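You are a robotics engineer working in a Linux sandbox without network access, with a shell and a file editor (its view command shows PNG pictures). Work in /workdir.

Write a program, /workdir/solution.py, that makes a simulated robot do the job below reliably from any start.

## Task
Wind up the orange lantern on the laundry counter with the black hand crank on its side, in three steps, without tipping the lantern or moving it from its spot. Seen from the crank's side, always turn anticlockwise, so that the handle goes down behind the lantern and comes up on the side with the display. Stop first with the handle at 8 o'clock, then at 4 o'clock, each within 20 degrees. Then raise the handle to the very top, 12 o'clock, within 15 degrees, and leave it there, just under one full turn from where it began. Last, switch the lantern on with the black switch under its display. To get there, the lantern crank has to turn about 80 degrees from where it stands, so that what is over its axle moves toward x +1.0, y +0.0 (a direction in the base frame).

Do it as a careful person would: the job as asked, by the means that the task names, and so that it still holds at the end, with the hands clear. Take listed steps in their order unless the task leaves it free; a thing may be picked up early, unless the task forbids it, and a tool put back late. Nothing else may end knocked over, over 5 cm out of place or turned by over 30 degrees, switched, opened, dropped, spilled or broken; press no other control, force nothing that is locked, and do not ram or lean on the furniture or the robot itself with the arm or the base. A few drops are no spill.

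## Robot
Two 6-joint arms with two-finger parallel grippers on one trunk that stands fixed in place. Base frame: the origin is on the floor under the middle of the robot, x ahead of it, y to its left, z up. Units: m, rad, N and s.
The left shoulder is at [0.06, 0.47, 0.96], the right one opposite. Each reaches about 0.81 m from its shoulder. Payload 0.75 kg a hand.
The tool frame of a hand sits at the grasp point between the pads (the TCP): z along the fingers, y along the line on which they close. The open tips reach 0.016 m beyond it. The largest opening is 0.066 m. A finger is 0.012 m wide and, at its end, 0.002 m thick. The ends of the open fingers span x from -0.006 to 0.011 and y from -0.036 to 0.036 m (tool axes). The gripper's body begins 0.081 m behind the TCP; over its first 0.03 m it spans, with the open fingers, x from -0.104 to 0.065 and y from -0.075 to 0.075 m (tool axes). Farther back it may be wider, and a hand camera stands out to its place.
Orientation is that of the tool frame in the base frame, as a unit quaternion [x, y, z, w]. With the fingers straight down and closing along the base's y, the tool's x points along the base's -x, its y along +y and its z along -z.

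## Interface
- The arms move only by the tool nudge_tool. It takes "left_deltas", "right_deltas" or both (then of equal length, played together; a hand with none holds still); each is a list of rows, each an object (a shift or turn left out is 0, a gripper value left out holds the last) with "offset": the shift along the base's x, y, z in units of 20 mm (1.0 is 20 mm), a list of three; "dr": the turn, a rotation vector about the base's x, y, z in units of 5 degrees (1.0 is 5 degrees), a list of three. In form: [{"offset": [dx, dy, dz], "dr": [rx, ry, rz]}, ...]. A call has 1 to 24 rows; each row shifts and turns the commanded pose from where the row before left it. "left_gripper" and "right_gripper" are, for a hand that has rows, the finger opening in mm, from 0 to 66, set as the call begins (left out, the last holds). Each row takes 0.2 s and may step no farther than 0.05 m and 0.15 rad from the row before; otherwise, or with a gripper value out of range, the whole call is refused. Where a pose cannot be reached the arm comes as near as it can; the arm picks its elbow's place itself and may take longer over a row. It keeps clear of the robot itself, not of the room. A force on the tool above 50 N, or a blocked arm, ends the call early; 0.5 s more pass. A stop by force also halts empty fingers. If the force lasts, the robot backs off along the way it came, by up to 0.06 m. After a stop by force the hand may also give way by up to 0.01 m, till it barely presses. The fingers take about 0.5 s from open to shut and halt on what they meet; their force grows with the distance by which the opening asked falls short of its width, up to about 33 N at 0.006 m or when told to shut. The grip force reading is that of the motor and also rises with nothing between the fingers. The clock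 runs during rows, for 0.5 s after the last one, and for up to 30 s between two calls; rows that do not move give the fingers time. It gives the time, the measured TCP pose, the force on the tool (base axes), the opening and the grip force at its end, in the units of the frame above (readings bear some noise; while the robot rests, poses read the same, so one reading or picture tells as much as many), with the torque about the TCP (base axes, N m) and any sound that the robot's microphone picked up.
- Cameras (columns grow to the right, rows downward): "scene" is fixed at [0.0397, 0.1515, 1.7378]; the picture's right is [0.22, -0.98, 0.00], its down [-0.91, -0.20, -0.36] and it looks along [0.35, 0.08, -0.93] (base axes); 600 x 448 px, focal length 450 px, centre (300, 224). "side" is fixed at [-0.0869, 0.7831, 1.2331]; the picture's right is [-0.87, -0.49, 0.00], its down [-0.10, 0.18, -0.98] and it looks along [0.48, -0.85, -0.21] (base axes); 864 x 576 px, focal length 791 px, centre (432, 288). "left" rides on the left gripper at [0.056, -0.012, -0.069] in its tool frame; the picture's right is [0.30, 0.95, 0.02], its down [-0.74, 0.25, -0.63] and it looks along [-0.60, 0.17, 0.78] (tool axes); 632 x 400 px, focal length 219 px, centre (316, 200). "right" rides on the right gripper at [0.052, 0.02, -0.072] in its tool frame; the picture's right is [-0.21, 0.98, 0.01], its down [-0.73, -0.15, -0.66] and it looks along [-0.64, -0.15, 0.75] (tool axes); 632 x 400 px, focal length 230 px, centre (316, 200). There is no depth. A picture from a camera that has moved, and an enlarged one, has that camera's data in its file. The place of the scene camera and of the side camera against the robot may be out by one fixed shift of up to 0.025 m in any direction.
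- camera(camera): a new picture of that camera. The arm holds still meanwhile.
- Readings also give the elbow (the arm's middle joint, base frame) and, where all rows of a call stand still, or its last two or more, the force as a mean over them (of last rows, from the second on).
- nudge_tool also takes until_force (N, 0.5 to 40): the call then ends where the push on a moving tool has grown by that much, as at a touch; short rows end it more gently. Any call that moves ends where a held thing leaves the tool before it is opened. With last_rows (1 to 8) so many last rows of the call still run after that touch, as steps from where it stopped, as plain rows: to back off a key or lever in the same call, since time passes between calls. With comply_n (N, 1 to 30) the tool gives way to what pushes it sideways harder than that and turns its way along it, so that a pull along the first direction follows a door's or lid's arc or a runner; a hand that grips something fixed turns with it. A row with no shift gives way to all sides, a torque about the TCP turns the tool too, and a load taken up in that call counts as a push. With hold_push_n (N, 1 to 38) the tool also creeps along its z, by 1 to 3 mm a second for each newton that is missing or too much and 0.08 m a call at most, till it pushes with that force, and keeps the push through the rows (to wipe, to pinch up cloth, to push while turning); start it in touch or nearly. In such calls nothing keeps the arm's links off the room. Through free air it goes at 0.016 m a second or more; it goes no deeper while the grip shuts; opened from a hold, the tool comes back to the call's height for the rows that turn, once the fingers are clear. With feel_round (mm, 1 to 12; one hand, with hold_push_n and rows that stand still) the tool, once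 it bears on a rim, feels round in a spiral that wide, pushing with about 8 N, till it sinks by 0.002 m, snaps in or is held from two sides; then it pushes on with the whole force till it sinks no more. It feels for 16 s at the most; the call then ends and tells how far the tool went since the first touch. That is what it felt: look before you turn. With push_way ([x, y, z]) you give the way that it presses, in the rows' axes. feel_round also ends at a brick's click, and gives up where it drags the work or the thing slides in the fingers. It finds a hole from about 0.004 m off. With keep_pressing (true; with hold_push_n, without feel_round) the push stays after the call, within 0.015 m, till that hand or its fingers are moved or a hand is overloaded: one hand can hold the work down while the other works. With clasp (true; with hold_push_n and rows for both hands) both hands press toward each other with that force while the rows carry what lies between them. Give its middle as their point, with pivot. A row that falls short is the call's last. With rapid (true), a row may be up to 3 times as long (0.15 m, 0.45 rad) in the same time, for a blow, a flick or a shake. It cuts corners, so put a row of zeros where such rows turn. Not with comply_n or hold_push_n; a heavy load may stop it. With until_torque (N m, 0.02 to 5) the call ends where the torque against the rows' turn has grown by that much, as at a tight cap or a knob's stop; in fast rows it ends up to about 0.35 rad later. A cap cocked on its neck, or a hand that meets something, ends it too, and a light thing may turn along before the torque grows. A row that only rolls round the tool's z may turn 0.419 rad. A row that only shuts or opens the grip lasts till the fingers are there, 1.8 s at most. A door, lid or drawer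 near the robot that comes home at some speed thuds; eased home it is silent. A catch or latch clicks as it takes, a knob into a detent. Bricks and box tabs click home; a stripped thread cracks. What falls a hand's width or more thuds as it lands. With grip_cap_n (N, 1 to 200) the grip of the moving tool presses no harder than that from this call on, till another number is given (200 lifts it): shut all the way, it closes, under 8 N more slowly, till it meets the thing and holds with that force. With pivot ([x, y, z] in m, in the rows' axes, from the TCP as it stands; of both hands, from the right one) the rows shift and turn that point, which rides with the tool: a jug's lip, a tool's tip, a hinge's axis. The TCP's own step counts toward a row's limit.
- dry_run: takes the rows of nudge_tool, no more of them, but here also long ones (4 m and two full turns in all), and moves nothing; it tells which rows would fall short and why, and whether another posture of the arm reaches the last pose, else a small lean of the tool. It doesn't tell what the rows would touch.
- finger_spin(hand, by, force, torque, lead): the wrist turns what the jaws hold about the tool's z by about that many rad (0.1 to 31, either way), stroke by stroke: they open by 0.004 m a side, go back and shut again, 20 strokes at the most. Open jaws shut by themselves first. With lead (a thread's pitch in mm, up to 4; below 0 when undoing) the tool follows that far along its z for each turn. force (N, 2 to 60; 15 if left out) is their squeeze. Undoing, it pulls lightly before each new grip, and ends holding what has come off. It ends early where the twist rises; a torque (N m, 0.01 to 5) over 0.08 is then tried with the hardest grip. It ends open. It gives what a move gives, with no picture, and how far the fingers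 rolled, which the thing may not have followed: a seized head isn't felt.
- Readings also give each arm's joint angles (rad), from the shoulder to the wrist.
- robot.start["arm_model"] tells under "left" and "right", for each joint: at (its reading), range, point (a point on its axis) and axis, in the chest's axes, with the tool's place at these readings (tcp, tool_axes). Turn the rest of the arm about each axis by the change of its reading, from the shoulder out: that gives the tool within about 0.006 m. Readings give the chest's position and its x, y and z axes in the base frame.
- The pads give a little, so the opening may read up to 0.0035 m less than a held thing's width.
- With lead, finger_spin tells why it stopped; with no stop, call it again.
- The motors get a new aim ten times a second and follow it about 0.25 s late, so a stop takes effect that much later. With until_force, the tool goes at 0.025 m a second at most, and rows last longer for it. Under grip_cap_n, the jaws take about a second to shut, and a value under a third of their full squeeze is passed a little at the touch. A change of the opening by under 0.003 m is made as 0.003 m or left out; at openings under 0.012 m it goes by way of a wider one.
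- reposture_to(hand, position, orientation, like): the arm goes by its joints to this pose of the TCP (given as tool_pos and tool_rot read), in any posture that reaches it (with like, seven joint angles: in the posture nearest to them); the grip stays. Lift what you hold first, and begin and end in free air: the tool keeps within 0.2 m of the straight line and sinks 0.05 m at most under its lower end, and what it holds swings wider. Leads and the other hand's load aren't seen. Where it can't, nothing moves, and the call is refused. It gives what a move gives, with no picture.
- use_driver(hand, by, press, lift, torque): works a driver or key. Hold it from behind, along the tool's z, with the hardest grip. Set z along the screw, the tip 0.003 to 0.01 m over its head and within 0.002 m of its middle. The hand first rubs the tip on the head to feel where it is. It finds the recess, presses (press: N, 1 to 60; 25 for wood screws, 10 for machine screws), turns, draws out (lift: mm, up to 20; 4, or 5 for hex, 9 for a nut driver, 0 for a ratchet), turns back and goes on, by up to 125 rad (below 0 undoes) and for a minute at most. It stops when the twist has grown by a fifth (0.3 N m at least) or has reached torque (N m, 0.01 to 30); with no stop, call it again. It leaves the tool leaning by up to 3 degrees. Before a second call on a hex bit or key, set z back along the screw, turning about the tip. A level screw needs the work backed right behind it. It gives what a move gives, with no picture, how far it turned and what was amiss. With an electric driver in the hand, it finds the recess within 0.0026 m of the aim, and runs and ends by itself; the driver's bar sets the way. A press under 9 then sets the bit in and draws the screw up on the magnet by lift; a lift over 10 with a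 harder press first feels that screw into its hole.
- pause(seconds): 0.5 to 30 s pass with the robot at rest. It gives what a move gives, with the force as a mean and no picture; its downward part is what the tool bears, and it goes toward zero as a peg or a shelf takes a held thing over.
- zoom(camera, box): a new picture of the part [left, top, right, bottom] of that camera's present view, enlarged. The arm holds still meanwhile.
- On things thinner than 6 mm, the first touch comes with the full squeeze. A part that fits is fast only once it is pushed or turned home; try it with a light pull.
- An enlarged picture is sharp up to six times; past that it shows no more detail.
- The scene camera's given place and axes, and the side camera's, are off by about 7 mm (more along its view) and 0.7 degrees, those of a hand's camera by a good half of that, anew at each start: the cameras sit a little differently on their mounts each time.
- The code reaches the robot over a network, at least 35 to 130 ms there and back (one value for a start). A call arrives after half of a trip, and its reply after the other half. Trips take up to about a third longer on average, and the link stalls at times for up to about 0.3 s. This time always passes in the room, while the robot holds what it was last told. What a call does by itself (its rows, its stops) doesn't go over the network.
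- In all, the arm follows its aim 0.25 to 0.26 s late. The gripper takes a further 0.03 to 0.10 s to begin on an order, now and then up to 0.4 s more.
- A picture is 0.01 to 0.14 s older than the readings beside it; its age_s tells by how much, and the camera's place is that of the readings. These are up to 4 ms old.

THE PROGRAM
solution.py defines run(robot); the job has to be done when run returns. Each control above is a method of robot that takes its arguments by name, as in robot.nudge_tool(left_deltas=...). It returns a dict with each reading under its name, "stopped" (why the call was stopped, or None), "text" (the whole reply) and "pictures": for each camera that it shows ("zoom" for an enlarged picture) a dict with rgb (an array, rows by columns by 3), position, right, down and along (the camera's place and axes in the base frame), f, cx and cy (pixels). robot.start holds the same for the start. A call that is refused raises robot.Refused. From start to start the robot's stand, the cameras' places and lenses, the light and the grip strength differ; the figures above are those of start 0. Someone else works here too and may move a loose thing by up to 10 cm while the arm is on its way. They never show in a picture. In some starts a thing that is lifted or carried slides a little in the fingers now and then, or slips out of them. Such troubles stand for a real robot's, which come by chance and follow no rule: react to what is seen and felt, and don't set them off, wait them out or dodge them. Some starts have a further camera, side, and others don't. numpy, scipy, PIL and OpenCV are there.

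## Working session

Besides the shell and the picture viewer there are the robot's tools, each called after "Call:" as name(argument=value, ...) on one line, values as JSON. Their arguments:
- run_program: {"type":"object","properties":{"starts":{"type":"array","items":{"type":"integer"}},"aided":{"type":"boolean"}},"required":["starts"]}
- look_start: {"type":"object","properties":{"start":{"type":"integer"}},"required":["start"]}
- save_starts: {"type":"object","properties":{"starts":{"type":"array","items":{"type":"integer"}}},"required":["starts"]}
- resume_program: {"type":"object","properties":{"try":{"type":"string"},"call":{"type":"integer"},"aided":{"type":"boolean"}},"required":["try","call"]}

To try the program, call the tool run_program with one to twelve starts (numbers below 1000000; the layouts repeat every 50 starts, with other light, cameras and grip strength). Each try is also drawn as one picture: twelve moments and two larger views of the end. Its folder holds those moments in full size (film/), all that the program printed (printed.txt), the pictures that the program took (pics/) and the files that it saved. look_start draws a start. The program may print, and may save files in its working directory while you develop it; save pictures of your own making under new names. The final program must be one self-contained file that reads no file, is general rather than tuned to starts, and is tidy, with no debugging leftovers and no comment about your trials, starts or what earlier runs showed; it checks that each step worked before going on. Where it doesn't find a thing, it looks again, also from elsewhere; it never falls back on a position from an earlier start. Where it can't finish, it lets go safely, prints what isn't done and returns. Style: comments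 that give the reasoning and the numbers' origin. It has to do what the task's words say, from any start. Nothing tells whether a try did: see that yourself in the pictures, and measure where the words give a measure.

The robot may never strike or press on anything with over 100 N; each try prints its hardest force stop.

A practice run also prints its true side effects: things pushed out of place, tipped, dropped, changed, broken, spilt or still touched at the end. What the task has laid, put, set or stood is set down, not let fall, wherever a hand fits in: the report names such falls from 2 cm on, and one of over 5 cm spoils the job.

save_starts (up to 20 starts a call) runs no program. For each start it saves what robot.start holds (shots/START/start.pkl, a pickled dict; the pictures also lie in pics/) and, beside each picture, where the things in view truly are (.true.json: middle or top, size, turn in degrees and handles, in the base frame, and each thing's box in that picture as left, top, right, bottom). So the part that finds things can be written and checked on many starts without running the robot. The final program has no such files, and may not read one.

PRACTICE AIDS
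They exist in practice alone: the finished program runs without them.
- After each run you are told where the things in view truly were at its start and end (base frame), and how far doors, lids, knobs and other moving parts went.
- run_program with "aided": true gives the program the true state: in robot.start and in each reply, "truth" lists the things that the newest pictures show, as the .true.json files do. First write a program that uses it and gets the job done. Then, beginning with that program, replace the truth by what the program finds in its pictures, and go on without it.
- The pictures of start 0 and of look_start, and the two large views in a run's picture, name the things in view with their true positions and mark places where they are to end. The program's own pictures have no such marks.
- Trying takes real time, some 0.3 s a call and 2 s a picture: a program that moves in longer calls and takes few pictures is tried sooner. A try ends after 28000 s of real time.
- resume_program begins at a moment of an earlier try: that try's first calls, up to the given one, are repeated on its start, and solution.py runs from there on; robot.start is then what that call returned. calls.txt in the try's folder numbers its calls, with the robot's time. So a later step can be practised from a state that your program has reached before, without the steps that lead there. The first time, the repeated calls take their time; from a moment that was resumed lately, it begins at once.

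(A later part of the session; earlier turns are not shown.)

```bash
cd /workdir && cat src/c_vision.py
```

```text
# ---------------------------------------------------------------- seeing

def ramp(x, zero, one):
    return np.clip((x - zero) / (one - zero), 0, 1)


class View:
    """A picture with its camera, prepared for asking where the edges of a thing may lie."""

    def __init__(self, picture, scale=1.0):
        axes = np.column_stack([picture[key] for key in ("right", "down", "along")])
        self.picture, self.pose = picture, Pose(picture["position"], Rotation.from_matrix(axes).as_matrix())
        self.f = picture["f"] * scale
        self.centre = np.array([picture["cx"], picture["cy"]]) * scale - 0.5
        rgb = cv2.resize(np.asarray(picture["rgb"], np.float32), None, fx=scale, fy=scale, interpolation=cv2.INTER_AREA)
        # Exposure differs between cameras, so brightness counts against the picture's light parts.
        rgb = cv2.GaussianBlur(rgb, (0, 0), 0.8) / np.float32(max(np.percentile(rgb.max(2), 90), 1))
        self.rgb, self.size = rgb, np.array(rgb.shape[1::-1])
        red, green, blue = np.moveaxis(rgb + 0.02, 2, 0)
        value, warmth = rgb.max(2), 1 - blue / red
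        # Glare turns the orange into a pale yellow, so the brighter it is the less tint it needs.
        orange = ramp(warmth + 0.25 * ramp(value, 0.6, 1), 0.3, 0.5) * ramp(green / red, 1.05, 0.95) * ramp(value, 0.08, 0.2)
        black = ramp(value, 0.65, 0.35) * (1 - ramp(warmth, 0.45, 0.7) * ramp(value, 0.15, 0.35))
        pale = ramp(abs(warmth), 0.6, 0.4) * ramp(value, 0.15, 0.35)
        self.colours = np.dstack([black, orange, pale, np.ones_like(value)])
        # Orange on wood differs more in tint than in brightness, so tint counts threefold.
        light, total = rgb.mean(2), red + green + blue + 0.15
        level = cv2.dilate(light, np.ones((7, 7))) + 0.08
        layers = np.dstack([light, 3 * (red - green) / total, 3 * (green - blue) / total])
        gx, gy = (cv2.Sobel(layers, -1, *order, scale=1 / 8) for order in ((1, 0), (0, 1)))
        gx[..., 0] /= level
        gy[..., 0] /= level
        self.tensor = np.dstack([(gx * gx).sum(2), (gx * gy).sum(2), (gy * gy).sum(2)])

    def project(self, points):
        local = self.pose.inv()(points)
        return self.centre + self.f * local[..., :2] / np.maximum(local[..., 2:], 1e-3)

    def rays(self, pixels):
        flat = (pixels - self.centre) / self.f
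        return np.c_[flat, np.ones(len(flat))] @ self.pose.R.T

    def evidence(self, pixels, normals, inside, outside):
        """For a grid of pixels: how like an edge with that normal and those two colours it looks
        there (0 to 1), and the bare contrast across it."""
        def sample(image, at):
            return cv2.remap(image, at.astype(np.float32), None, cv2.INTER_LINEAR, borderMode=cv2.BORDER_CONSTANT)

        def colour(step, kind):
            return np.take_along_axis(sample(self.colours, pixels + step * normals), np.reshape(kind, (-1, 1, 1)), 2)[..., 0]

        xx, xy, yy = np.moveaxis(sample(self.tensor, pixels), 2, 0)
        nx, ny = normals[..., 0], normals[..., 1]
        across = np.maximum(xx * nx * nx + 2 * xy * nx * ny + yy * ny * ny, 1e-12)
        edge = across / (across + 0.03 ** 2) * np.exp(-np.maximum(xx + yy - across, 0) / across / 0.2)
        return edge * colour(-2, inside) * colour(2, outside), np.sqrt(across)


def counter_corner(view, spot):
    """The pose of the counter's front left corner, near a spot on it. Its two edges are the
    lines, square to each other, across which the wood's warm tint drops the most."""
    xs, ys = np.arange(-0.24, 0.36, 0.002), np.arange(0.24, -0.36, -0.002)
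    grid = np.dstack([*np.meshgrid(xs, ys), np.zeros((len(ys), len(xs)))])
    red, blue = view.rgb[..., 0], view.rgb[..., 2]
    warmth, found = (red - blue) / (red + 0.4), []
    for heading in np.arange(-12, 12.1, 0.5) * DEG:
        room = Pose(spot, rot(heading * UP))
        plan = cv2.remap(warmth, view.project(room(grid)).astype(np.float32), None, cv2.INTER_LINEAR, borderMode=cv2.BORDER_REPLICATE)
        front, left = (np.gradient(strip[80:, :90].mean(0)) for strip in (plan, plan.T))
        found.append((front.max() + left.max(), room @ Pose([xs[front.argmax()], ys[left.argmax()], 0])))
    return max(found, key=lambda entry: entry[0])[1]


def first_hit(view, parts, pixels):
    """The index of the part that is seen at each pixel, len(parts) where there is none."""
    rays = view.rays(pixels)
    depths = [solid.entry(pose.inv()(view.pose.p), rays @ pose.R) for solid, pose in parts]
    return np.argmin(depths + [np.full(len(rays), 1e9)], axis=0)


class Outline:
    """Points along the colour borders that a thing should show in a view."""

    def __init__(self, view, thing, covers=(), spacing=3.0):
        parts = thing.parts()
        owner, points, normals = [np.zeros(0, int)], [np.zeros((0, 3))], [np.zeros((0, 2))]
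        for index, (solid, pose) in enumerate(parts):
            corners = pose(solid.points)
            corners = corners[view.pose.inv()(corners)[:, 2] > 0.01]
            if solid.colour == HAND or len(corners) < 3:
                continue
            flat = view.project(corners)
            hull = cv2.convexHull(flat.astype(np.float32), returnPoints=False)[:, 0]
            after = np.roll(hull, -1)
            sides = flat[after] - flat[hull]
            lengths = np.linalg.norm(sides, axis=1)
            marks = np.interp(np.arange(0, lengths.sum() - 1e-6, spacing), np.r_[0, lengths.cumsum()], np.arange(len(hull) + 1))
            side, share = marks.astype(int), marks[:, None] % 1
            owner.append(np.full(len(side), index))
            points.append(corners[hull[side]] * (1 - share) + corners[after[side]] * share)
            normals.append(sides[side, ::-1] * [1, -1] / lengths[side, None])
        owner, points, normals = map(np.concatenate, (owner, points, normals))
        pixels = view.project(points)
        keep = np.all((pixels > 3) & (pixels < view.size - 4), axis=1)
        owner, points, normals, pixels = owner[keep], points[keep], normals[keep], pixels[keep]
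        seen = parts + list(covers)
        colours = np.array([solid.colour for solid, _ in parts] + [HAND] * len(covers) + [ANY])
        outside = colours[first_hit(view, seen, pixels + 2.5 * normals)]
        keep = (first_hit(view, seen, pixels - 0.7 * normals) == owner) & (outside != colours[owner]) & (outside != HAND)
        self.owner, self.normals, self.pixels = owner[keep], normals[keep], pixels[keep]
        self.inside, self.outside = colours[self.owner], outside[keep]
        self.view, self.parts, self.points = view, parts, points[keep]

    def on(self, *solids):
        return np.array([solid in solids for solid, _ in self.parts])[self.owner]

    def slopes(self, thing, count):
        """How far each point moves along its normal, in pixels, with each of the thing's freedoms."""
        columns = []
        for step in 1e-5 * np.eye(count):
            moves = [new @ old.inv() for (_, new), (_, old) in zip(thing.changed(step).parts(), self.parts)]
            moved = np.array([move(self.points) for move in moves])[self.owner, np.arange(len(self.owner))]
            columns.append(((self.view.project(moved) - self.pixels) * self.normals).sum(1) / 1e-5)
        return np.column_stack(columns)

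    def nearest_edges(self, spread):
        """For each point: the offset of the likeliest edge along its normal, and its weight."""
        offsets = np.arange(-np.ceil(2.5 * spread) - 1, np.ceil(2.5 * spread) + 2)
        grid = self.pixels[:, None] + offsets[:, None] * self.normals[:, None]
        likeness, contrast = self.view.evidence(grid, self.normals[:, None], self.inside, self.outside)
        before, here, after = contrast[:, :-2], contrast[:, 1:-1], contrast[:, 2:]
        place = offsets[1:-1] + 0.5 * (after - before) / np.maximum(2 * here - before - after, 1e-6)
        weight = likeness[:, 1:-1] * (here >= before) * (here > after) * np.exp(-0.5 * (place / spread) ** 2)
        best = np.arange(len(weight)), weight.argmax(1)
        return place[best], weight[best]


class Fit:
    """A thing drawn onto the edges in a view by robust Gauss-Newton steps, from guess.changed(step).
    doubt is the covariance of the guess; spreads are the shrinking search widths, in pixels."""

    def __init__(self, view, guess, doubt, covers=(), step=None, spreads=(5, 4, 3, 3, 2, 2, 1.5, 1.2, 1.2)):
        step = np.zeros(len(doubt)) if step is None else step
        prior = np.linalg.inv(doubt)
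        self.thing, self.step, self.score, self.quality = guess, step, -np.inf, 0.0
        for spread in spreads:
            self.outline = Outline(view, guess.changed(step), covers)
            self.weight = np.zeros(len(self.outline.owner))
            if len(self.weight) < 20:
                return
            miss, self.weight = self.outline.nearest_edges(spread)
            slopes = self.outline.slopes(guess.changed(step), len(doubt))
            # Neighbouring points err alike, so each counts as if it were twice as unsure.
            pull = slopes.T * self.weight / (2 * spread) ** 2
            covariance = np.linalg.inv(pull @ slopes + prior)
            step = step + covariance @ (pull @ miss - prior @ step)
        self.thing, self.step, self.covariance = guess.changed(step), step, covariance
        self.quality = self.weight.mean()
        self.score = (self.weight - 0.15).sum() - step @ prior @ step

    def support(self, *solids):
        """The share of these parts' borders that the picture bears out, and their length in points."""
        weight = self.weight[self.outline.on(*solids)]
        return weight.sum() / max(len(weight), 1), len(weight)


class Matcher:
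    """Slides whole outlines across a view, to find where a fit should begin."""

    def __init__(self, view, reach):
        self.view, self.reach, self.maps = view, int(reach), {}
        self.grid = np.dstack(np.meshgrid(*map(np.arange, view.size))).astype(np.float32)

    def layer(self, inside, outside, sector):
        key = inside, outside, sector
        if key not in self.maps:
            normal = np.float32([np.cos(sector * np.pi / 8), np.sin(sector * np.pi / 8)])
            likeness = self.view.evidence(self.grid, normal, inside, outside)[0]
            self.maps[key] = np.pad(cv2.blur(cv2.dilate(likeness, np.ones((3, 3))), (3, 3)), self.reach)
        return self.maps[key]

    def best(self, outline):
        """The best score, and the shift in pixels that gives it."""
        width = 2 * self.reach + 1
        total = np.zeros((width, width), np.float32)
        sectors = np.round(np.arctan2(outline.normals[:, 1], outline.normals[:, 0]) * 8 / np.pi).astype(int) % 16
        for (u, v), *key in zip(outline.pixels.round().astype(int), outline.inside, outline.outside, sectors):
            total += self.layer(*key)[v:v + width, u:u + width]
        v, u = np.unravel_index(total.argmax(), total.shape)
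        return total[v, u] - 0.15 * len(sectors), np.array([u, v]) - self.reach


def match(view, guess, doubt, trials, covers=(), reach=0.04, keep=4):
    """Fits of the lantern near a guess, the best first. Each trial is a step from the guess; its
    outline is slid up to reach (m) across a small copy of the view, and the best few are fitted in full."""
    depth = max(view.pose.inv()(guess.pose(AXLE_HEIGHT * UP))[2], 0.1)
    small = View(view.picture, min(1.0, depth / view.f / 0.002))  # 2 mm a pixel: the handle is 9 wide
    small.pose = view.pose
    matcher, found = Matcher(small, reach * small.f / depth), []
    for trial in trials:
        score, shift = matcher.best(Outline(small, guess.changed(trial), covers, spacing=2))
        found.append((score, trial + np.r_[view.pose.R[:, :2] @ shift * depth / small.f, np.zeros(4)]))
    found.sort(key=lambda entry: -entry[0])
    fits = [Fit(view, guess, doubt, covers, step) for _, step in found[:keep]]
    return sorted(fits + [Fit(view, guess, doubt, covers)], key=lambda fit: -fit.score)


def with_best_crank(view, guess, doubt, covers, step):
    """A fit of the lantern whose housing is found at step, with the crank tried all round."""
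    def score(trial):
        outline = Outline(view, guess.changed(trial), covers)
        return (outline.nearest_edges(4)[1] - 0.2)[outline.on(*CRANK)].sum()

    trials = sorted((np.r_[step[:6], turn] for turn in np.arange(-180, 180, 4) * DEG), key=score)[-2:]
    return max((Fit(view, guess, doubt, covers, trial) for trial in trials + [step]), key=lambda fit: fit.score)
```

```bash
cd /workdir && cat src/d_arm.py src/e_belief.py
```

```text
# ---------------------------------------------------------------- arms

class Chain:
    """An arm as waist, shoulder and elbow with a ball wrist; its sizes come from the arm model."""

    AXES = UP, EY, EY, UP, EY, UP
    STIFFNESS = np.array([190, 210, 380, 80, 120, 12])  # N m/rad: motor torque read over lag behind the aim

    def __init__(self, start, hand, tool):
        model = start["arm_model"][hand]
        joints = [0, 1, 3, 4, 5, 6]  # the model's third joint is fixed
        shoulder, elbow, wrist = np.array(model["point"])[[1, 3, 5]]
        self.lengths = np.linalg.norm(np.diff([shoulder, elbow, wrist, model["tcp"]], axis=0), axis=1)
        self.shoulder = start["chest position"] + shoulder @ np.array(start["chest axes"])
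        self.limits = np.array(model["range"])[joints]
        # Here shoulder and elbow count from the straight arm, which is not where they read zero.
        self.limits[1:3] += (self.angles(tool) - np.array(model["at"])[joints])[1:3, None]

    def spare_reach(self, tool):
        return self.lengths[:2].sum() - np.linalg.norm(tool.backed(self.lengths[2]).p - self.shoulder)

    def angles(self, tool):
        upper, fore, hand = self.lengths
        wrist = tool.backed(hand).p - self.shoulder
        waist = np.arctan2(wrist[1], wrist[0])
        elbow = np.arccos(np.clip((wrist @ wrist - upper ** 2 - fore ** 2) / (2 * upper * fore), -1, 1))
        shoulder = np.arctan2(np.hypot(*wrist[:2]), wrist[2]) - np.arctan2(fore * np.sin(elbow), upper + fore * np.cos(elbow))
        R = (rot(waist * UP) @ rot((shoulder + elbow) * EY)).T @ tool.R
        return np.array([waist, shoulder, elbow, np.arctan2(R[1, 2], R[0, 2]),
                         np.arccos(np.clip(R[2, 2], -1, 1)), np.arctan2(R[2, 1], -R[2, 0])])

    def frames(self, angles):
        """Each joint's frame, and last the tool's."""
        frames, (upper, fore, hand) = [Pose(self.shoulder)], self.lengths
        for angle, axis, length in zip(angles, self.AXES, (0, 0, upper, fore, 0, 0)):
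            frames.append(frames[-1] @ Pose(length * UP, rot(angle * axis)))
        return frames[1:] + [frames[-1] @ Pose(hand * UP)]

    def tool(self, angles):
        return self.frames(angles)[-1]

    def leverage(self, angles):
        """The matrix from the force and the torque that the tool gives to the torques in the joints."""
        *joints, tool = self.frames(angles)
        axes = np.array([joint.R @ axis for joint, axis in zip(joints, self.AXES)])
        return np.hstack([np.cross(axes, [tool.p - joint.p for joint in joints]), axes])


class Arm:
    """One arm, moved in true poses. error is what the pictures tell about its readings: six joint
    offsets, then the tool's shift and turn twice over (a lasting part and the play of the moment)."""

    def __init__(self, robot, hand):
        self.robot, self.hand, self.reply = robot, hand, robot.start
        self.reading = self.read()
        self.chain = Chain(robot.start, hand, self.reading)
        # Rows count from the commanded pose, under which the resting arm has sagged by about 7 mm.
        self.aim = self.chain.tool(self.chain.angles(self.reading) - [0, 0.013, 0.007, 0, -0.003, 0])
        self.error = np.zeros(18)
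        # A joint's friction leaves it off its aim (lag, rad) and shows in the force reading (drag, N m).
        # Row 0 holds after turning back, row 1 after turning on. Each free move measures them anew.
        self.lag = np.array([[3, 36, 18, 5, 5, 6], [-2, 3, 2, -1, -5, 1]]) / 1000
        self.drag = np.array([[-0.6, -3.0, -1.9, -0.25, -0.3, 0], [0.4, 2.2, 1.8, 0.25, 0.3, 0]])
        self.way, self.sliding = np.zeros(6, int), np.zeros(6, bool)

    def read(self):
        return Pose(self.reply[self.hand + "_tool_pos"], Rotation.from_quat(self.reply[self.hand + "_tool_rot"]).as_matrix())

    @property
    def opening(self):
        return self.reply[self.hand + "_opening"]

    @staticmethod
    def mount(error):
        return Pose(error[6:9] + error[12:15], rot(error[9:12] + error[15:]))

    def pose(self, change=0):
        error = self.error + change
        return self.chain.tool(self.chain.angles(self.reading) + error[:6]) @ self.mount(error)

    def angles_to_read(self, pose):
        return self.chain.angles(pose @ self.mount(self.error).inv()) - self.error[:6]

    def send(self, aims, **options):
        """Commands one row for each aim. False where the robot ended the move by itself."""
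        for first in range(0, len(aims), 24):
            rows = []
            for aim in aims[first:first + 24]:
                rows.append({"offset": ((aim.p - self.aim.p) / 0.02).tolist(),
                             "dr": (rotvec(aim.R @ self.aim.R.T) / (5 * DEG)).tolist()})
                self.aim = aim
            self.reply = self.robot.nudge_tool(**{self.hand + "_deltas": rows}, **options)
            self.reading = self.read()
            if self.reply["stopped"] or any(words in self.reply["text"] for words in ("now the measured", "out of reach")):
                self.aim = self.reading
                return False
        return True

    def grip(self, opening, rows=3):
        self.send([self.aim] * rows, **{self.hand + "_gripper": 1000 * opening})

    def follow(self, path, speed=0.1, loads=None):
        """Moves through true poses at up to speed (m/s), each joint aimed ahead by its friction. In
        contact, the path begins where the tool is, and loads gives a force and a torque for each pose."""
        aims, before = [self.aim], self.angles_to_read(path[0] if loads else self.pose())
        began = self.chain.angles(self.reading)
        for index in range(bool(loads), len(path)):
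            angles = self.angles_to_read(path[index])
            turning = abs(angles - before) > (0.0005 if loads else 0.004)
            self.way, before = np.where(turning, angles > before, self.way), np.where(turning, angles, before)
            strain = self.chain.leverage(angles) @ loads[index] / Chain.STIFFNESS if loads else 0
            last, aim = aims[-1], self.chain.tool(angles + strain - self.lag[self.way, range(6)])
            shift, turn = last.gap(aim)
            count = int(max(shift / (0.2 * speed), turn / min(0.14, 2 * speed))) + 1
            aims += [last.toward(aim, (k + 1) / count) for k in range(count)]
        if not self.send(aims[1:] + ([] if loads else aims[-1:])):
            return False
        angles = self.chain.angles(self.reading)
        self.sliding = (angles - began) * (2 * self.way - 1) > 0.008
        if loads:
            return True
        if self.pose().gap(path[-1])[0] > 0.018:  # twice what friction explains
            return False
        now = self.way, range(6)
        self.lag[now] += 0.6 * (np.clip(angles - self.chain.angles(self.aim), -0.06, 0.06) - self.lag[now])
        if self.sliding[1:3].all():
            spread = np.linalg.inv(self.chain.leverage(angles))[:3, :3]
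            self.drag[self.way[:3], range(3)] += 0.3 * np.clip(np.linalg.solve(spread, self.force()[0]), -1, 1)
        return True

    def force(self):
        """The force that the tool gives, and its covariance. A joint's friction is known
        to about a quarter while the joint slides, and not at all while it sticks."""
        spread = np.linalg.inv(self.chain.leverage(self.chain.angles(self.reading)))[:3]
        friction = self.drag[self.way, range(6)]
        doubt = variances(np.where(self.sliding, 0.25, 1) * friction)
        return -spread @ friction - self.reply[self.hand + "_contact_force"], spread @ doubt @ spread.T

    def settle(self, pose, within=0.003):
        """Short corrections in free air until the tool is at the pose."""
        for _ in range(5):
            shift, turn = self.pose().gap(pose)
            if shift < within and turn < 2 * DEG:
                return
            self.follow([pose], speed=0.06)

    def relax(self):
        """Takes the push off, so that the hand stays where it is when it lets go."""
        aim = self.chain.tool(self.chain.angles(self.reading) - self.lag.mean(0))
        self.send([self.aim.toward(aim, share) for share in (0.25, 0.5, 0.75, 1)])


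# ---------------------------------------------------------------- knowing where things are

class Belief:
    """A Kalman filter over the lantern's place and the errors of the arms and the fixed cameras.
    The readings put a hand up to 25 mm wrong, by an amount that changes as the wrist turns;
    a few pictures of the lantern from different postures bring that down to a millimetre or two."""

    PLAY = variances([0.0015] * 3, [0.6 * DEG] * 3)
    UNSEEN = variances(0.04, 0.04, 0.02, 0.1 * DEG, 0.1 * DEG, 15 * DEG, 15 * DEG)

    def __init__(self, robot, arms):
        self.robot, self.arms, self.lantern = robot, arms, None
        # The sizes of these errors are those that the robot's description gives.
        arm = block_diag(variances(np.array([1.5, 1.5, 2, 2.5, 2.5, 2.5]) * DEG, [0.004] * 3, [DEG] * 3), self.PLAY)
        self.doubt = block_diag(self.UNSEEN, arm, arm)
        self.slots = {"left": slice(7, 25), "right": slice(25, 43)}
        self.brackets, self.lens_shifts, self.finger_quality = {}, {}, {}
        for hand, arm in arms.items():
            picture = robot.start["pictures"][hand]
            self.brackets[hand] = arm.reading.inv() @ View(picture).pose
            self.lens_shifts[hand], self.finger_quality[hand] = np.zeros(3), 0.3
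            self.place_lens(arm, picture)

    def place_lens(self, arm, picture):
        """A hand's camera sits some millimetres off its given place; its open fingers show how."""
        fit = Fit(View(picture), Fingers(arm.reading, arm.opening), variances([0.004] * 3), spreads=(14, 10, 8, 6, 4, 3, 2, 1.5))
        if fit.quality > self.finger_quality[arm.hand]:
            self.lens_shifts[arm.hand], self.finger_quality[arm.hand] = -arm.reading.R.T @ fit.step, fit.quality

    def loosen(self, shift=0.0, yaw=0.0, crank=0.0):
        """Allows for the lantern and its crank having moved by about that much."""
        self.doubt[:7, :7] += variances(shift, shift, 0, 0, 0, yaw, crank)

    def survey(self, camera):
        """Looks for the lantern anywhere in reach with a fixed camera."""
        picture = self.robot.camera(camera=camera)["pictures"][camera]
        view = View(picture)
        # Where the search begins: at a worktop's usual height, the crank 80 degrees before 8 o'clock.
        old = self.lantern or Lantern(Pose([0, 0, 0.88]), STOPS[0] - 80 * DEG)
        guess = LanternCap(Pose([0.45, 0, old.pose.p[2]]), old.crank, old.rocker)
        anywhere = self.UNSEEN + variances(1, 1, 0, 0, 0, 10, 0)
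        places = [np.r_[x, y, np.zeros(5)] for x in np.arange(-0.2, 0.31, 0.1) for y in np.arange(-0.4, 0.51, 0.1)]
        for rough in match(view, guess, anywhere, places, reach=0.06, keep=6)[:3]:
            middle = rough.thing.pose(LANTERN_HEIGHT / 2 * UP)
            half = view.size / view.size[1] * min(0.17 * view.f / np.linalg.norm(middle - view.pose.p), view.size[1] / 2)
            centre = np.clip(view.project(middle), half, view.size - half)
            box = [int(edge) for edge in np.r_[centre - half, centre + half]]
            close = View(self.robot.zoom(camera=camera, box=box)["pictures"]["zoom"])
            turns = [np.r_[np.zeros(5), yaw, 0] for yaw in np.arange(-180, 180, 12) * DEG]
            fit = match(close, Lantern(rough.thing.pose, old.crank, old.rocker), anywhere, turns, reach=0.03, keep=6)[0]
            if fit.quality > 0.35:
                self.lantern = fit.thing
                # A fixed camera's own place is out by up to 25 mm.
                self.doubt[:7], self.doubt[:, :7] = 0, 0
                self.doubt[:7, :7] = fit.covariance + variances([0.018] * 3, 0, 0, 3 * DEG, 5 * DEG)
                return fit
        return None

    def look(self, arm, learn=True, reach=None, crank=False):
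        """Finds the lantern with a hand's camera, near where it is believed to be. None if it is not."""
        picture = self.robot.camera(camera=arm.hand)["pictures"][arm.hand]
        slot, bracket = self.slots[arm.hand], self.brackets[arm.hand]
        view = View(picture)
        arm.reading = view.pose @ bracket.inv()
        if arm.opening > 0.06:
            self.place_lens(arm, picture)
        # Half of the play is taken to be new since the last picture.
        play = slice(slot.stop - 6, slot.stop)
        arm.error[12:] *= 0.5
        self.doubt[play] *= 0.5
        self.doubt[:, play] *= 0.5
        self.doubt[play, play] += 0.75 * self.PLAY
        tool = arm.pose()
        view.pose = tool @ bracket.shifted(self.lens_shifts[arm.hand])

        # An error of the arm shows as the opposite move of the lantern.
        axle = self.lantern.pose(AXLE_HEIGHT * UP)
        effect = np.eye(7, len(self.doubt))
        for column, change in enumerate(1e-5 * np.eye(18), slot.start):
            move = arm.pose(change) @ tool.inv()
            effect[:6, column] = -np.r_[move(axle) - axle, rotvec(move.R)] / 1e-5
        doubt = effect @ self.doubt @ effect.T

        sight = unit(axle - view.pose.p)
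        ways = np.r_[sight, np.zeros(4)], np.r_[np.zeros(3), sight, 0], np.eye(7)[5], np.eye(7)[6]
        steps = [way * np.sqrt(way @ doubt @ way) for way in ways]
        trials = [k * steps[0] + other for k in (-2, -1, 0, 1, 2) for other in [0] + [s * step for step in steps[1:] for s in (-1.3, 1.3)]]
        reach = reach or 0.015 + 2.5 * np.sqrt(np.diag(doubt)[:3].max())
        covers = [part for each in self.arms.values() for part in Fingers(each.pose(), each.opening).parts()]
        fit = match(view, self.lantern, doubt, trials, covers, reach)[0]
        if crank and fit.quality:
            fit = with_best_crank(view, self.lantern, doubt, covers, fit.step)
        if fit.quality < 0.4 or len(fit.weight) < 60:
            return None
        if learn:
            gain = self.doubt @ effect.T @ np.linalg.inv(doubt)
            change = gain @ fit.step
            self.doubt -= gain @ (doubt - fit.covariance) @ gain.T
            self.lantern = self.lantern.changed(change[:7])
            for hand, each in self.arms.items():
                each.error += change[self.slots[hand]]
        return fit
```

```bash
cd /workdir && cat src/f_plan.py
```

```text
# ---------------------------------------------------------------- planning

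WIDE, AROUND_HANDLE = 0.066, 0.040  # finger openings
FINGERTIP = np.array([0.003, 0, 0.0155])
PADS = np.array([0.002, 0, -0.003])  # where the handle's axis is to cross the fingers


@lru_cache
def hand_balls(opening):
    """Balls (x, y, z, radius) that fill a hand, in its tool's axes, as measured on the gripper."""
    balls = [[0.056, y, -0.077, 0.016] for y in (-0.014, 0.014)]  # camera
    balls += [[0, 0, z, 0.036] for z in (-0.11, -0.14, -0.17, -0.2)]  # motor and wrist
    for side in (-1, 1):
        for t in (0, 0.12, 0.25, 0.4, 0.6, 0.8, 1):  # finger
            balls += [[x, side * (opening / 2 + y), 0.0155 - 0.069 * t, 0]
                      for x in (-0.0025 - 0.024 * t, 0.0083 + 0.022 * t) for y in (0.006 * t, 0.001 + 0.028 * t)]
        balls += [[x, side * y, z, 0.011] for x in (-0.012, 0.012) for y in (0.025, 0.045, 0.066) for z in (-0.076, -0.09)]  # rail
        balls += [[x, side * 0.008, z, 0.019] for x, z in ((-0.098, -0.102), (-0.08, -0.114))]  # bracket
    return np.array(balls)


def pointing(azimuth, dip):
    """The tool's axes with its fingers toward an azimuth, dipped below level, its camera underneath."""
    return rot(azimuth * UP) @ rot((np.pi / 2 + dip) * EY)


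class Stroke:
    """One grip on the handle, and the angle (span) through which it turns the crank. The fingers slant
    from the handle's axis; they come from above at roll 0, and from the display's side at 90 degrees."""

    def __init__(self, slant, roll, span=0.0):
        self.slant, self.roll, self.span = slant, roll, span

    def pose(self, lantern, turn=0.0):
        # The handle doesn't spin on its lever, so the hand rolls with it, and a little ahead: the pads'
        # friction then gives about half of the crank's torque, where it would otherwise add as much.
        R = rot((1.05 * turn + min(turn, 4 * DEG) - self.roll) * EY) @ pointing(-np.pi / 2, self.slant)
        # 11 mm in from the handle's end, which keeps the fingertips 6 mm off the lever.
        handle = AXLE_HEIGHT * UP + rot((lantern.crank + turn) * EY) @ [0, 0.076, CRANK_RADIUS]
        return lantern.pose @ Pose(handle - R @ PADS, R)


def press_pose(lantern, swing, dip, gap):
    """The shut fingers with their leading corner a gap before the upper end of the switched-off rocker."""
    R = pointing(swing, dip)
    return lantern.pose @ Pose([-0.054 - gap, 0, 0.0535] - R @ [-0.0025, 0, 0.0155], R)


class Planner:
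    """Chooses poses and ways that the arms reach and that keep them clear of everything."""

    def __init__(self, belief, corner):
        self.belief, self.corner = belief, corner

    def leeway(self, arm, pose):
        """How far inside the arm's range a pose is, in m (0.1 m for a radian); below 0 outside it."""
        angles, chain = arm.angles_to_read(pose), arm.chain
        joints = min((angles - chain.limits[:, 0]).min() - 0.08, (chain.limits[:, 1] - angles).min() - 0.08, angles[4] - 0.2)
        return min(0.1 * joints, chain.spare_reach(pose @ arm.mount(arm.error).inv()) - 0.004)

    def clearance(self, arm, pose, opening, touching=()):
        """The room to spare round a hand and its arm, in m, but for the parts that it is to touch."""
        lantern, balls = self.belief.lantern, hand_balls(opening)
        centres, radii = pose(balls[:, :3]), balls[:, 3]
        # Past the counter's edges a hand may dip a little lower than its top.
        x, y, _ = self.corner.inv()(centres).T
        free = centres[:, 2] - lantern.pose.p[2] + np.clip(np.maximum(-x, y) - 0.01, 0, 0.02)
        for solid, place in lantern.parts():
            if solid not in touching:
                free = np.minimum(free, solid.distance(place.inv()(centres)))
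        for other in self.belief.arms.values():
            if other is not arm:
                theirs = hand_balls(other.opening)
                free = np.minimum(free, (cdist(centres, other.pose()(theirs[:, :3])) - theirs[:, 3]).min(1) - 0.01)
        # An error of a few degrees moves a part the more, the farther it is from the fingertips.
        return (free - radii - 0.002 - 0.06 * np.linalg.norm(balls[:, :3], axis=1)).min()

    def elbow_room(self, arm, pose):
        """How far an arm is from the space past the counter's left end, where a drying rack stands. Its top
        bar, 0.41 m above the counter, begins 0.07 m before the corner and 0.265 m to its left; below,
        it slopes away. The arm is filled with balls 0.06 m wide, two abreast at the elbow's housing."""
        frames = arm.chain.frames(arm.chain.angles(pose))
        upper = frames[1](block((-0.06, 0), (-0.03, 0.03), (0.3,)))
        fore = frames[2](np.vstack([block((0,), (-0.015, 0.015), (0.05, 0.25)), block((0,), (0,), (0.1, 0.15, 0.2))]))
        x, y, z = self.corner.inv()(np.vstack([upper, fore, pose(block((-0.08, 0.05), (-0.05, 0.05), (-0.09,))), pose.p])).T
        gaps = np.array([-0.07 - x, 0.93 * (0.265 - y) + 0.38 * (0.41 - z)])
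        return (np.linalg.norm(np.maximum(gaps, 0), axis=0) + np.minimum(gaps.max(0), 0)).min() - 0.03

    def ease(self, arm, poses, opening, touching=()):
        """The least room of any kind over some poses; more than 12 mm is no better. The rack's place is
        known only half as well as the others, so its room counts half."""
        least = min([0.012] + [self.leeway(arm, pose) for pose in poses])
        for pose in poses:
            if least > -0.004:
                least = min(least, self.clearance(arm, pose, opening, touching), self.elbow_room(arm, pose) / 2)
        return least

    def smooth(self, arm, poses):
        """A jump of the angles is a joint's end, or the wrist whipping through its straight posture."""
        return abs(np.diff([arm.angles_to_read(pose) for pose in poses], axis=0)).max() < 0.45

    def route(self, arm, goal):
        """Poses from where the hand is to a goal in free air, or None: straight if that keeps 0.02 m
        of room, else by the joints in a bow. Near an end that has less room, it only has to gain room."""
        def room(pose):
            return np.array([self.clearance(arm, pose, arm.opening), self.elbow_room(arm, pose), 3 * self.leeway(arm, pose)])

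        def lack(poses, wanted=(0.02, 0.02, 0), gain=0.15):
            wants = [np.min([wanted] + [has + gain * np.linalg.norm(pose.p - p) for p, has in ends], axis=0) for pose in poses]
            return np.maximum(np.subtract(wants, [room(pose) for pose in poses]), 0).ravel()

        def bowed(shape):
            bow = (1 - t) * chain.angles(start) + t * chain.angles(goal) + np.sin(np.pi * t) * shape[:6]
            bow[:, :3] += np.sin(2 * np.pi * t) * shape[6:]
            return [chain.tool(angles) for angles in bow]

        def clear(poses):
            between = [one.toward(other, share) for one, other in zip(poses, poses[1:]) for share in np.arange(0, 1, 0.125)]
            return lack(between, (0.004, 0, 0), 0).max() < 0.004

        chain, start = arm.chain, arm.pose()
        ends = [(pose.p, room(pose) - 0.002) for pose in (start, goal)]
        turn = abs(chain.angles(goal) - chain.angles(start)).max()
        if turn > 4.7:  # no room to unwind the wrist on the way
            return None
        t = np.sin(np.linspace(0, np.pi / 2, 5 + int(8 * turn)))[:, None] ** 2  # short steps at the ends, where it is tight
        straight = [start.toward(goal, share) for share in t[:, 0]]
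        if self.smooth(arm, straight) and lack(straight).max() < 0.002 and clear(straight):
            return straight[1:]
        # The search begins with no bow, then with the shoulder or the elbow raised.
        best = np.inf, None
        for joints in ((0, 0, 0), (0, -0.5, 0), (-0.2, 0, -0.5)):
            shape = np.r_[joints, np.zeros(6)] + 0.01
            found = least_squares(lambda shape: np.r_[lack(bowed(shape)), 0.004 * shape], shape, max_nfev=15, x_scale=0.2)
            worst = found.fun[:-len(shape)].max()
            if worst < best[0] and clear(bowed(found.x)):
                best = worst, bowed(found.x)[1:]
            if best[0] < 0.004:
                break
        return best[1]

    def swivel(self, arm, goal):
        """Poses that roll the open fingers round the handle to a new grip, or None. On the way the fingers may
        slant more or less, whichever gives the most room."""
        start, grip = arm.pose(), Pose(PADS)
        if np.linalg.norm(start(PADS) - goal(PADS)) > 0.025:
            return None
        shares = np.linspace(0, 1, 3 + int(start.gap(goal)[1] / 0.1))
        ways = [[(start @ grip).toward(goal @ grip, t) @ Pose(R=rot(bow * np.sin(np.pi * t) * EY)) @ grip.inv() for t in shares]
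                for bow in np.array([0, -8, 8, -16, 16, -24, 24]) * DEG]
        eases = [self.ease(arm, way[1:-1], AROUND_HANDLE, (LEVER,)) if self.smooth(arm, way) else -1 for way in ways]
        return ways[np.argmax(np.round(eases, 3))][1:] if max(eases) > -0.004 else None

    def way_out(self, arm, pose):
        """A shift of 0.05 m, in the tool's axes, that takes a hand from a pose at the lantern into free air."""
        def merit(shift):
            poses = [pose @ Pose(share * shift) for share in (0.2, 0.5, 1)]
            room = sum(min(0.025, self.clearance(arm, each, arm.opening)) for each in poses)
            return room + 10 * min(0, self.leeway(arm, poses[-1]), self.elbow_room(arm, poses[-1]) / 2 - 0.005)
        return max((rot(angle * DEG * EY) @ (-0.05 * UP) for angle in (0, -20, 20, -40, 40, -60, 60)), key=merit)

    def bearing(self, arm):
        x, y, _ = self.belief.lantern.pose.p - arm.chain.shoulder
        return np.arctan2(y, x)

    def viewpoints(self, arm):
        """Poses that show the whole lantern between and past the open fingers, the best first."""
        lantern, lens = self.belief.lantern, self.belief.brackets[arm.hand].p
        found = []
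        for swing, dip in product((0, -20, 20, -40, 40), (58, 68, 48)):
            R = pointing(self.bearing(arm) + swing * DEG, dip * DEG)
            pose = Pose(lantern.pose(0.14 * UP) - R @ (lens + 0.26 * unit(FINGERTIP - lens)), R)
            sees_crank = -R[:, 2] @ lantern.pose.R[:, 1] if arm.hand == "left" else 0
            if self.leeway(arm, pose) > 0 and min(self.clearance(arm, pose, WIDE), self.elbow_room(arm, pose) / 3) > 0.01:
                found.append((sees_crank - abs(swing) / 200 - abs(dip - 58) / 50, pose))
        return [pose for _, pose in sorted(found, key=lambda entry: -entry[0])]

    def on_cap(self, arm, dip):
        """The open fingers laid astride the cap, which is 6 mm lower there, their tips 8 mm past its middle."""
        R = pointing(self.bearing(arm), dip)
        return Pose(self.belief.lantern.pose((LANTERN_HEIGHT - 0.006) * UP) - R @ [0.010, 0, 0.0075], R)

    def holding_dip(self, arm):
        """At about 18 degrees the pads' edges bear on the cap; steeper fingers stand on their slippery tips.
        The elbow has to stay bent: in a stretched arm the joints' friction alone reads as 35 N."""
        def merit(dip):
            pose = self.on_cap(arm, dip)
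            return min(0.05, arm.chain.spare_reach(pose)) + 10 * min(0, self.leeway(arm, pose)) - 0.01 * abs(dip - 18 * DEG)
        return max(np.arange(14, 35) * DEG, key=merit)

    def stroke(self, arm, goal):
        """The next stroke toward a crank angle. Where the arm can't roll through the whole step,
        the step is shared out evenly over as few grips as will do."""
        lantern, left = self.belief.lantern, goal - self.belief.lantern.crank
        # The wrist should stay near where it is, and near a grip from above, which the circle's bottom needs.
        near = [arm.angles_to_read(pose) for pose in (arm.pose(), Stroke(45 * DEG, 20 * DEG).pose(lantern))]
        best = -np.inf, None
        for slant, roll in product(np.arange(26, 71, 4) * DEG, np.arange(-50, 121, 4) * DEG):
            stroke = Stroke(slant, roll)
            angles, ease = arm.angles_to_read(stroke.pose(lantern)), np.inf
            cost = 0.006 * abs(slant - 45 * DEG) + 0.0015 * abs(angles - near).max(1).sum()
            for turn in np.linspace(0, left, int(left / (4 * DEG)) + 2):
                pose = stroke.pose(lantern, turn)
                before, angles = angles, arm.angles_to_read(pose)
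                ease = min(ease, self.ease(arm, [pose], AROUND_HANDLE, CRANK))
                if ease < -0.003 or abs(angles - before).max() > 0.45:
                    break
                # Twice the span is worth 10 mm of room, but never the last of it.
                span = left / np.ceil(left / (turn + 1e-6))
                merit = 0.01 * np.log(span) + 0.7 * ease + 4 * min(ease, 0) - cost
                if turn > 0 and merit > best[0]:
                    best = merit, Stroke(slant, roll, span)
                    best[1].ease = ease
        if not best[1]:
            raise Trouble("no grip on the handle is within reach")
        return best[1]

    def press(self, arm):
        """The swing and dip of the fingers for the switch: as square on to it as there is room for."""
        def merit(angles):
            poses = [press_pose(self.belief.lantern, *angles, gap) for gap in (0.02, 0.05)]
            near = press_pose(self.belief.lantern, *angles, -0.005)
            ease = min(self.ease(arm, poses, 0), self.leeway(arm, near), self.clearance(arm, near, 0, (ROCKER,)) + 0.012)
            return ease + 4 * min(ease, 0) - 0.012 * angles[0] ** 2 - 0.012 * angles[1] ** 2
        return max(product(np.arange(-60, 61, 10) * DEG, np.arange(20, 56, 5) * DEG), key=merit)
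```

```bash
cd /workdir && cat src/g_job.py src/z_dev.py
```

```text
# ---------------------------------------------------------------- the job

class Job:
    def __init__(self, robot):
        self.robot = robot
        self.worker, self.holder = self.arms = Arm(robot, "left"), Arm(robot, "right")
        self.belief = Belief(robot, {arm.hand: arm for arm in self.arms})
        self.plan, self.spot = None, None
        self.stops, self.switched = list(STOPS), False
        # With the joints' friction on top, 27 N stays just under the 50 N at which the robot stops.
        self.weight = 27.0

    @property
    def lantern(self):
        return self.belief.lantern

    def move(self, arm, path, speed):
        if not path:
            raise Trouble(f"there is no clear way for the {arm.hand} hand")
        if not arm.follow(path, speed):
            raise Trouble(f"the {arm.hand} arm was held up on its way")

    def draw_out(self, arm):
        pose = arm.pose()
        if self.plan.clearance(arm, pose, arm.opening) < 0.012:
            shift = self.plan.way_out(arm, pose)
            self.move(arm, [pose @ Pose(share * shift) for share in (0.2, 0.5, 1)], 0.06)

    def stand_back(self, arm):
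        self.draw_out(arm)
        routes = (self.plan.route(arm, pose) for pose in self.plan.viewpoints(arm)[:3])
        self.move(arm, next(filter(None, routes), None), 0.15)

    def approach(self, arm, target):
        """Brings a hand to target(), a pose at the lantern, with a look before it goes in."""
        shift = self.plan.way_out(arm, target())
        self.draw_out(arm)
        path = self.plan.route(arm, target() @ Pose(shift))
        if not path:
            self.stand_back(arm)
            path = self.plan.route(arm, target() @ Pose(shift))
        self.move(arm, path, 0.15)
        self.look(arm)
        self.move(arm, [target() @ Pose(share * shift) for share in (0.85, 0.6, 0.3, 0)], 0.06)

    def look(self, arm, crank=False):
        fit = self.belief.look(arm, crank)
        if not fit:
            raise Trouble(f"the {arm.hand} camera doesn't find the lantern where it was")
        return fit

    def survey(self):
        fits = (self.belief.survey(camera) for camera in ("scene", "side") if camera in self.robot.start["pictures"])
        return next(filter(None, fits), None)

    def find(self):
        fit = self.survey()
        if not fit:
            raise Trouble("the lantern was not found")
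        self.plan = Planner(self.belief, counter_corner(View(self.robot.start["pictures"]["scene"]), fit.thing.pose.p))
        for arm in self.arms:
            self.stand_back(arm)
        fit = self.survey() or fit
        self.look(self.worker, crank=True)
        self.look(self.holder)
        self.plan.corner = self.plan.corner.shifted(self.lantern.pose.p - fit.thing.pose.p)

    def hold(self):
        arm, dip = self.holder, self.plan.holding_dip(self.holder)
        self.approach(arm, lambda: self.plan.on_cap(arm, dip).shifted(0.02 * UP))
        self.look(arm)
        seat = self.plan.on_cap(arm, dip)
        self.move(arm, [seat.shifted(0.01 * UP)], 0.03)
        say("# hold dip", dip / DEG, arm.chain.spare_reach(seat))
        loads = [np.r_[-share * self.weight * UP, 0, 0, 0] for share in (0, 0.15, 0.4, 0.7, 1)]
        if not arm.follow([seat.shifted(0.01 * UP)] + [seat] * 4, 0.03, loads):
            self.weight *= 0.85
            raise Trouble("the robot stopped the hand that holds the lantern")
        say("# held", arm.reply["right_contact_force"], (arm.pose().p - seat.p) * 1000, tr())
        if arm.pose().gap(seat)[0] > 0.012:
            raise Trouble("the holding hand missed the cap")
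        self.spot = self.lantern.pose

    def roll(self, span):
        arm, lantern = self.worker, self.lantern
        axle, axis, start = lantern.pose(AXLE_HEIGHT * UP), lantern.pose.R[:, 1], arm.pose()
        grip = start(PADS) - axle
        spoke = unit(grip - grip @ axis * axis)
        ways = np.column_stack([np.cross(axis, spoke), spoke, axis])
        force, turned, rolled = np.array([7.0, 0, 0]), 0.0, 0.0
        for _ in range(int(span / (5 * DEG)) + 4):
            step = min(8 * DEG, span - turned)
            path, loads = [], []
            for more in np.linspace(0, step, 4):
                R, swing = rot((rolled + 1.05 * more) * axis) @ start.R, rot((turned + more) * axis)
                path.append(Pose(axle + swing @ grip - R @ PADS, R))
                loads.append(np.r_[swing @ ways @ force, 0.35 * axis])
            if step < 2 * DEG or (turned and self.plan.ease(arm, path[-1:], arm.opening, CRANK) < -0.003):
                break
            if not arm.follow(path, 0.05, loads):
                break
            now, aimed = arm.pose(), turned + step
            turned = np.arctan2(*(now(PADS) - axle) @ ways[:, :2])
            rolled = rotvec(now.R @ start.R.T) @ axis
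            felt, doubt = arm.force()
            aside = np.linalg.solve(np.eye(3) + doubt / 4 ** 2, felt - force[0] * swing @ ways[:, 0]) @ swing @ ways
            say("      aimed %.1f turned %.1f rolled %.1f est %.1f" % (aimed / DEG, turned / DEG, rolled / DEG, (lantern.crank + turned) / DEG), "P", force, "felt", aside + [force[0], 0, 0],
                "r %.1f a %.1f" % (1000 * np.linalg.norm(np.cross(now(PADS) - axle, axis)), 1000 * (now(PADS) - axle) @ axis))
            if np.linalg.norm(now(PADS) - axle - rot(turned * axis) @ grip) > 0.005:
                break
            force = np.clip(force + np.r_[0.4 * (aimed - turned) / DEG, -0.5 * aside[1:]], [3, -6, -6], [18, 6, 6])
        return turned

    def stroke(self, goal):
        arm = self.worker
        stroke = self.plan.stroke(arm, goal)
        path = self.plan.swivel(arm, stroke.pose(self.lantern))
        say("STROKE %.0f/%.0f:%.0f e%.0f" % (stroke.slant / DEG, stroke.roll / DEG, stroke.span / DEG, stroke.ease * 1000), bool(path))
        if path:
            self.move(arm, path, 0.06)
        else:
            self.approach(arm, lambda: stroke.pose(self.lantern))
        self.look(arm)
        arm.settle(stroke.pose(self.lantern), 0.002)
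        arm.grip(0, 4)
        if not 0.012 < arm.opening < 0.023:
            raise Trouble("the fingers missed the handle")
        self.lantern.crank += self.roll(min(stroke.span, goal - self.lantern.crank))
        arm.relax()
        arm.grip(AROUND_HANDLE)
        self.belief.loosen(0.003, 2 * DEG, 15 * DEG)
        self.look(arm, crank=True)
        if self.spot.gap(self.lantern.pose)[0] > 0.015:
            raise Trouble("the lantern slips under the holding hand")

    def wind(self):
        self.worker.grip(AROUND_HANDLE)
        while self.stops:
            for _ in range(10):
                if self.lantern.crank > self.stops[0] - 6 * DEG:
                    break
                self.stroke(self.stops[0])
            else:
                raise Trouble("the crank doesn't turn")
            say("# stop", self.lantern.crank / DEG, tr())
            self.robot.pause(seconds=2)
            self.stops.pop(0)

    def switch_on(self):
        arm = self.worker
        angles = self.plan.press(arm)
        say("# press", np.array(angles) / DEG)
        self.approach(arm, lambda: press_pose(self.lantern, *angles, 0.03))
        self.look(arm)
        arm.grip(0)
        self.move(arm, [press_pose(self.lantern, *angles, 0.012)], 0.05)
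        self.look(arm)
        arm.settle(press_pose(self.lantern, *angles, 0.007), 0.002)
        for push in range(0, 22, 3):
            path = [press_pose(self.lantern, *angles, gap) for gap in (0.007, -0.003)]
            moved = arm.follow(path, 0.02, [np.r_[push * self.lantern.pose.R[:, 0], 0, 0, 0]] * 2)
            self.switched = "click" in str(arm.reply.get("heard"))
            if self.switched or not moved:
                break
        say("# pressed", push, self.lantern.pose.inv()(arm.pose()([-0.0025, 0, 0.0155])) * 1000, tr())
        self.move(arm, [press_pose(self.lantern, *angles, gap) for gap in (0.01, 0.03)], 0.04)
        arm.grip(AROUND_HANDLE)
        self.look(arm)
        if not self.switched:
            raise Trouble("the switch didn't click")

    def let_go(self):
        for arm in self.arms:
            try:
                arm.relax()
                if arm.opening < AROUND_HANDLE - 0.005:
                    arm.grip(AROUND_HANDLE)
                if self.plan:
                    self.stand_back(arm)
            except (Trouble, self.robot.Refused) as trouble:
                print("While letting go:", trouble)


def run(robot):
    job = Job(robot)
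    for _ in range(3):
        try:
            job.find()
            job.hold()
            job.wind()
            job.switch_on()
            return
        except (Trouble, robot.Refused) as trouble:
            say("# TROUBLE", trouble)
            print("Letting go:", trouble)
        finally:
            job.let_go()
    print("Not done")


# ---- development wrapper
import pickle,traceback,time
np.set_printoptions(precision=1,suppress=True,linewidth=200)
_run=run;LOG=[];TR={};LINES=[];STAT=dict(tilt=0,back=0,top=0,shift=0,yaw=0)
def say(*a): LINES.append(' '.join(map(str,a)))
def tr():
    L=TR.get('wind-up lantern')
    if not L: return ''
    L0=TR.setdefault('first',L);d=(np.subtract(L['centre'],L0['centre'])*1000).round().astype(int);c=TR.get('lantern crank',{}).get('now',0)
    STAT.update(tilt=max(STAT['tilt'],L['tilt']),top=max(STAT['top'],c),shift=max(STAT['shift'],int(np.hypot(*d[:2]))),yaw=max(STAT['yaw'],abs(L['yaw']-L0['yaw'])));STAT['back']=round(max(STAT['back'],STAT['top']-c),1)
    return '|| crank %s sw %s d%s yaw %+.0f tilt %s'%(c,TR.get('lantern switch',{}).get('now'),d[:2],L['yaw']-L0['yaw'],L['tilt'])
class Spy:
    def __init__(s,r):
        s._r=r;s.start=r.start;s.Refused=r.Refused
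        for t in r.start.get('truth',[]): TR[t['name']]=t
    def __getattr__(s,n):
        f=getattr(s._r,n)
        def g(**k):
            o=f(**k)
            for t in o.get('truth',[]): TR[t['name']]=t
            x={k:v for k,v in o.items() if k not in s.start and 'allow' not in k and 'mean' not in k and k not in('stops so far','taken') and 'times;' not in k and 'still pressing' not in k}
            if x or o['stopped']: say('NOTE',o['stopped'],x)
            STAT['t']=o.get('time_s',STAT.get('t'));return o
        return g
_send=Arm.send
def send(s,aims,**k):
    r=_send(s,aims,**k);o=s.reply;g=getattr(s,'goal',None);e=''
    if g is not None: e='err %s %s'%((s.pose().p-g.p)*1000,rotvec(s.pose().R@g.R.T)/DEG)
    say('%5.1f'%o['time_s'],s.hand[0],len(aims),k or '',e,'F',np.round(o[s.hand+'_contact_force']).astype(int),'w',o[s.hand+'_opening'],tr())
    LOG.append(dict(hand=s.hand,kw=k,cmd=(s.aim.p,s.aim.R),way=s.way.copy(),lag=s.lag.copy(),o={k:v for k,v in o.items() if k!='pictures'}));return r
Arm.send=send
_follow=Arm.follow
def follow(s,path,*a,**k): s.goal=path[-1];return _follow(s,path,*a,**k)
Arm.follow=follow
_match=match
def match(view,guess,doubt,trials,covers=(),*a,**k):
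    r=_match(view,guess,doubt,trials,covers,*a,**k);f=r[0];n=sum('pic' in e for e in LOG)
    LOG.append(dict(pic=view.picture,cam=(view.pose.p,view.pose.R),guess=(guess.pose.p,guess.pose.R,guess.crank,guess.rocker),doubt=doubt,trials=trials,covers=[(s is WEDGE,p.p,p.R) for s,p in covers],truth=dict(TR),px=f.outline.pixels,w=f.weight,step=f.step))
    say('   pic',n,'q%.2f n%d'%(f.quality,len(f.weight)),f.step[:3]*1000,f.step[3:]/DEG,'crank %.1f'%(f.thing.crank/DEG),'sup %.2f %d'%f.support(LEVER,HANDLE),tr());return r
_wbc=with_best_crank
def with_best_crank(*a):
    f=_wbc(*a);say('#   sweep q%.2f'%f.quality,'crank %.1f'%(f.thing.crank/DEG),'sup %.2f %d'%f.support(LEVER,HANDLE),tr());return f
def run(robot):
    try: _run(Spy(robot))
    except Exception: print(traceback.format_exc()[-700:])
    print(STAT,tr());open('trace.txt','w').write('\n'.join(LINES)+'\n');pickle.dump(LOG,open('log.pkl','wb'))
```

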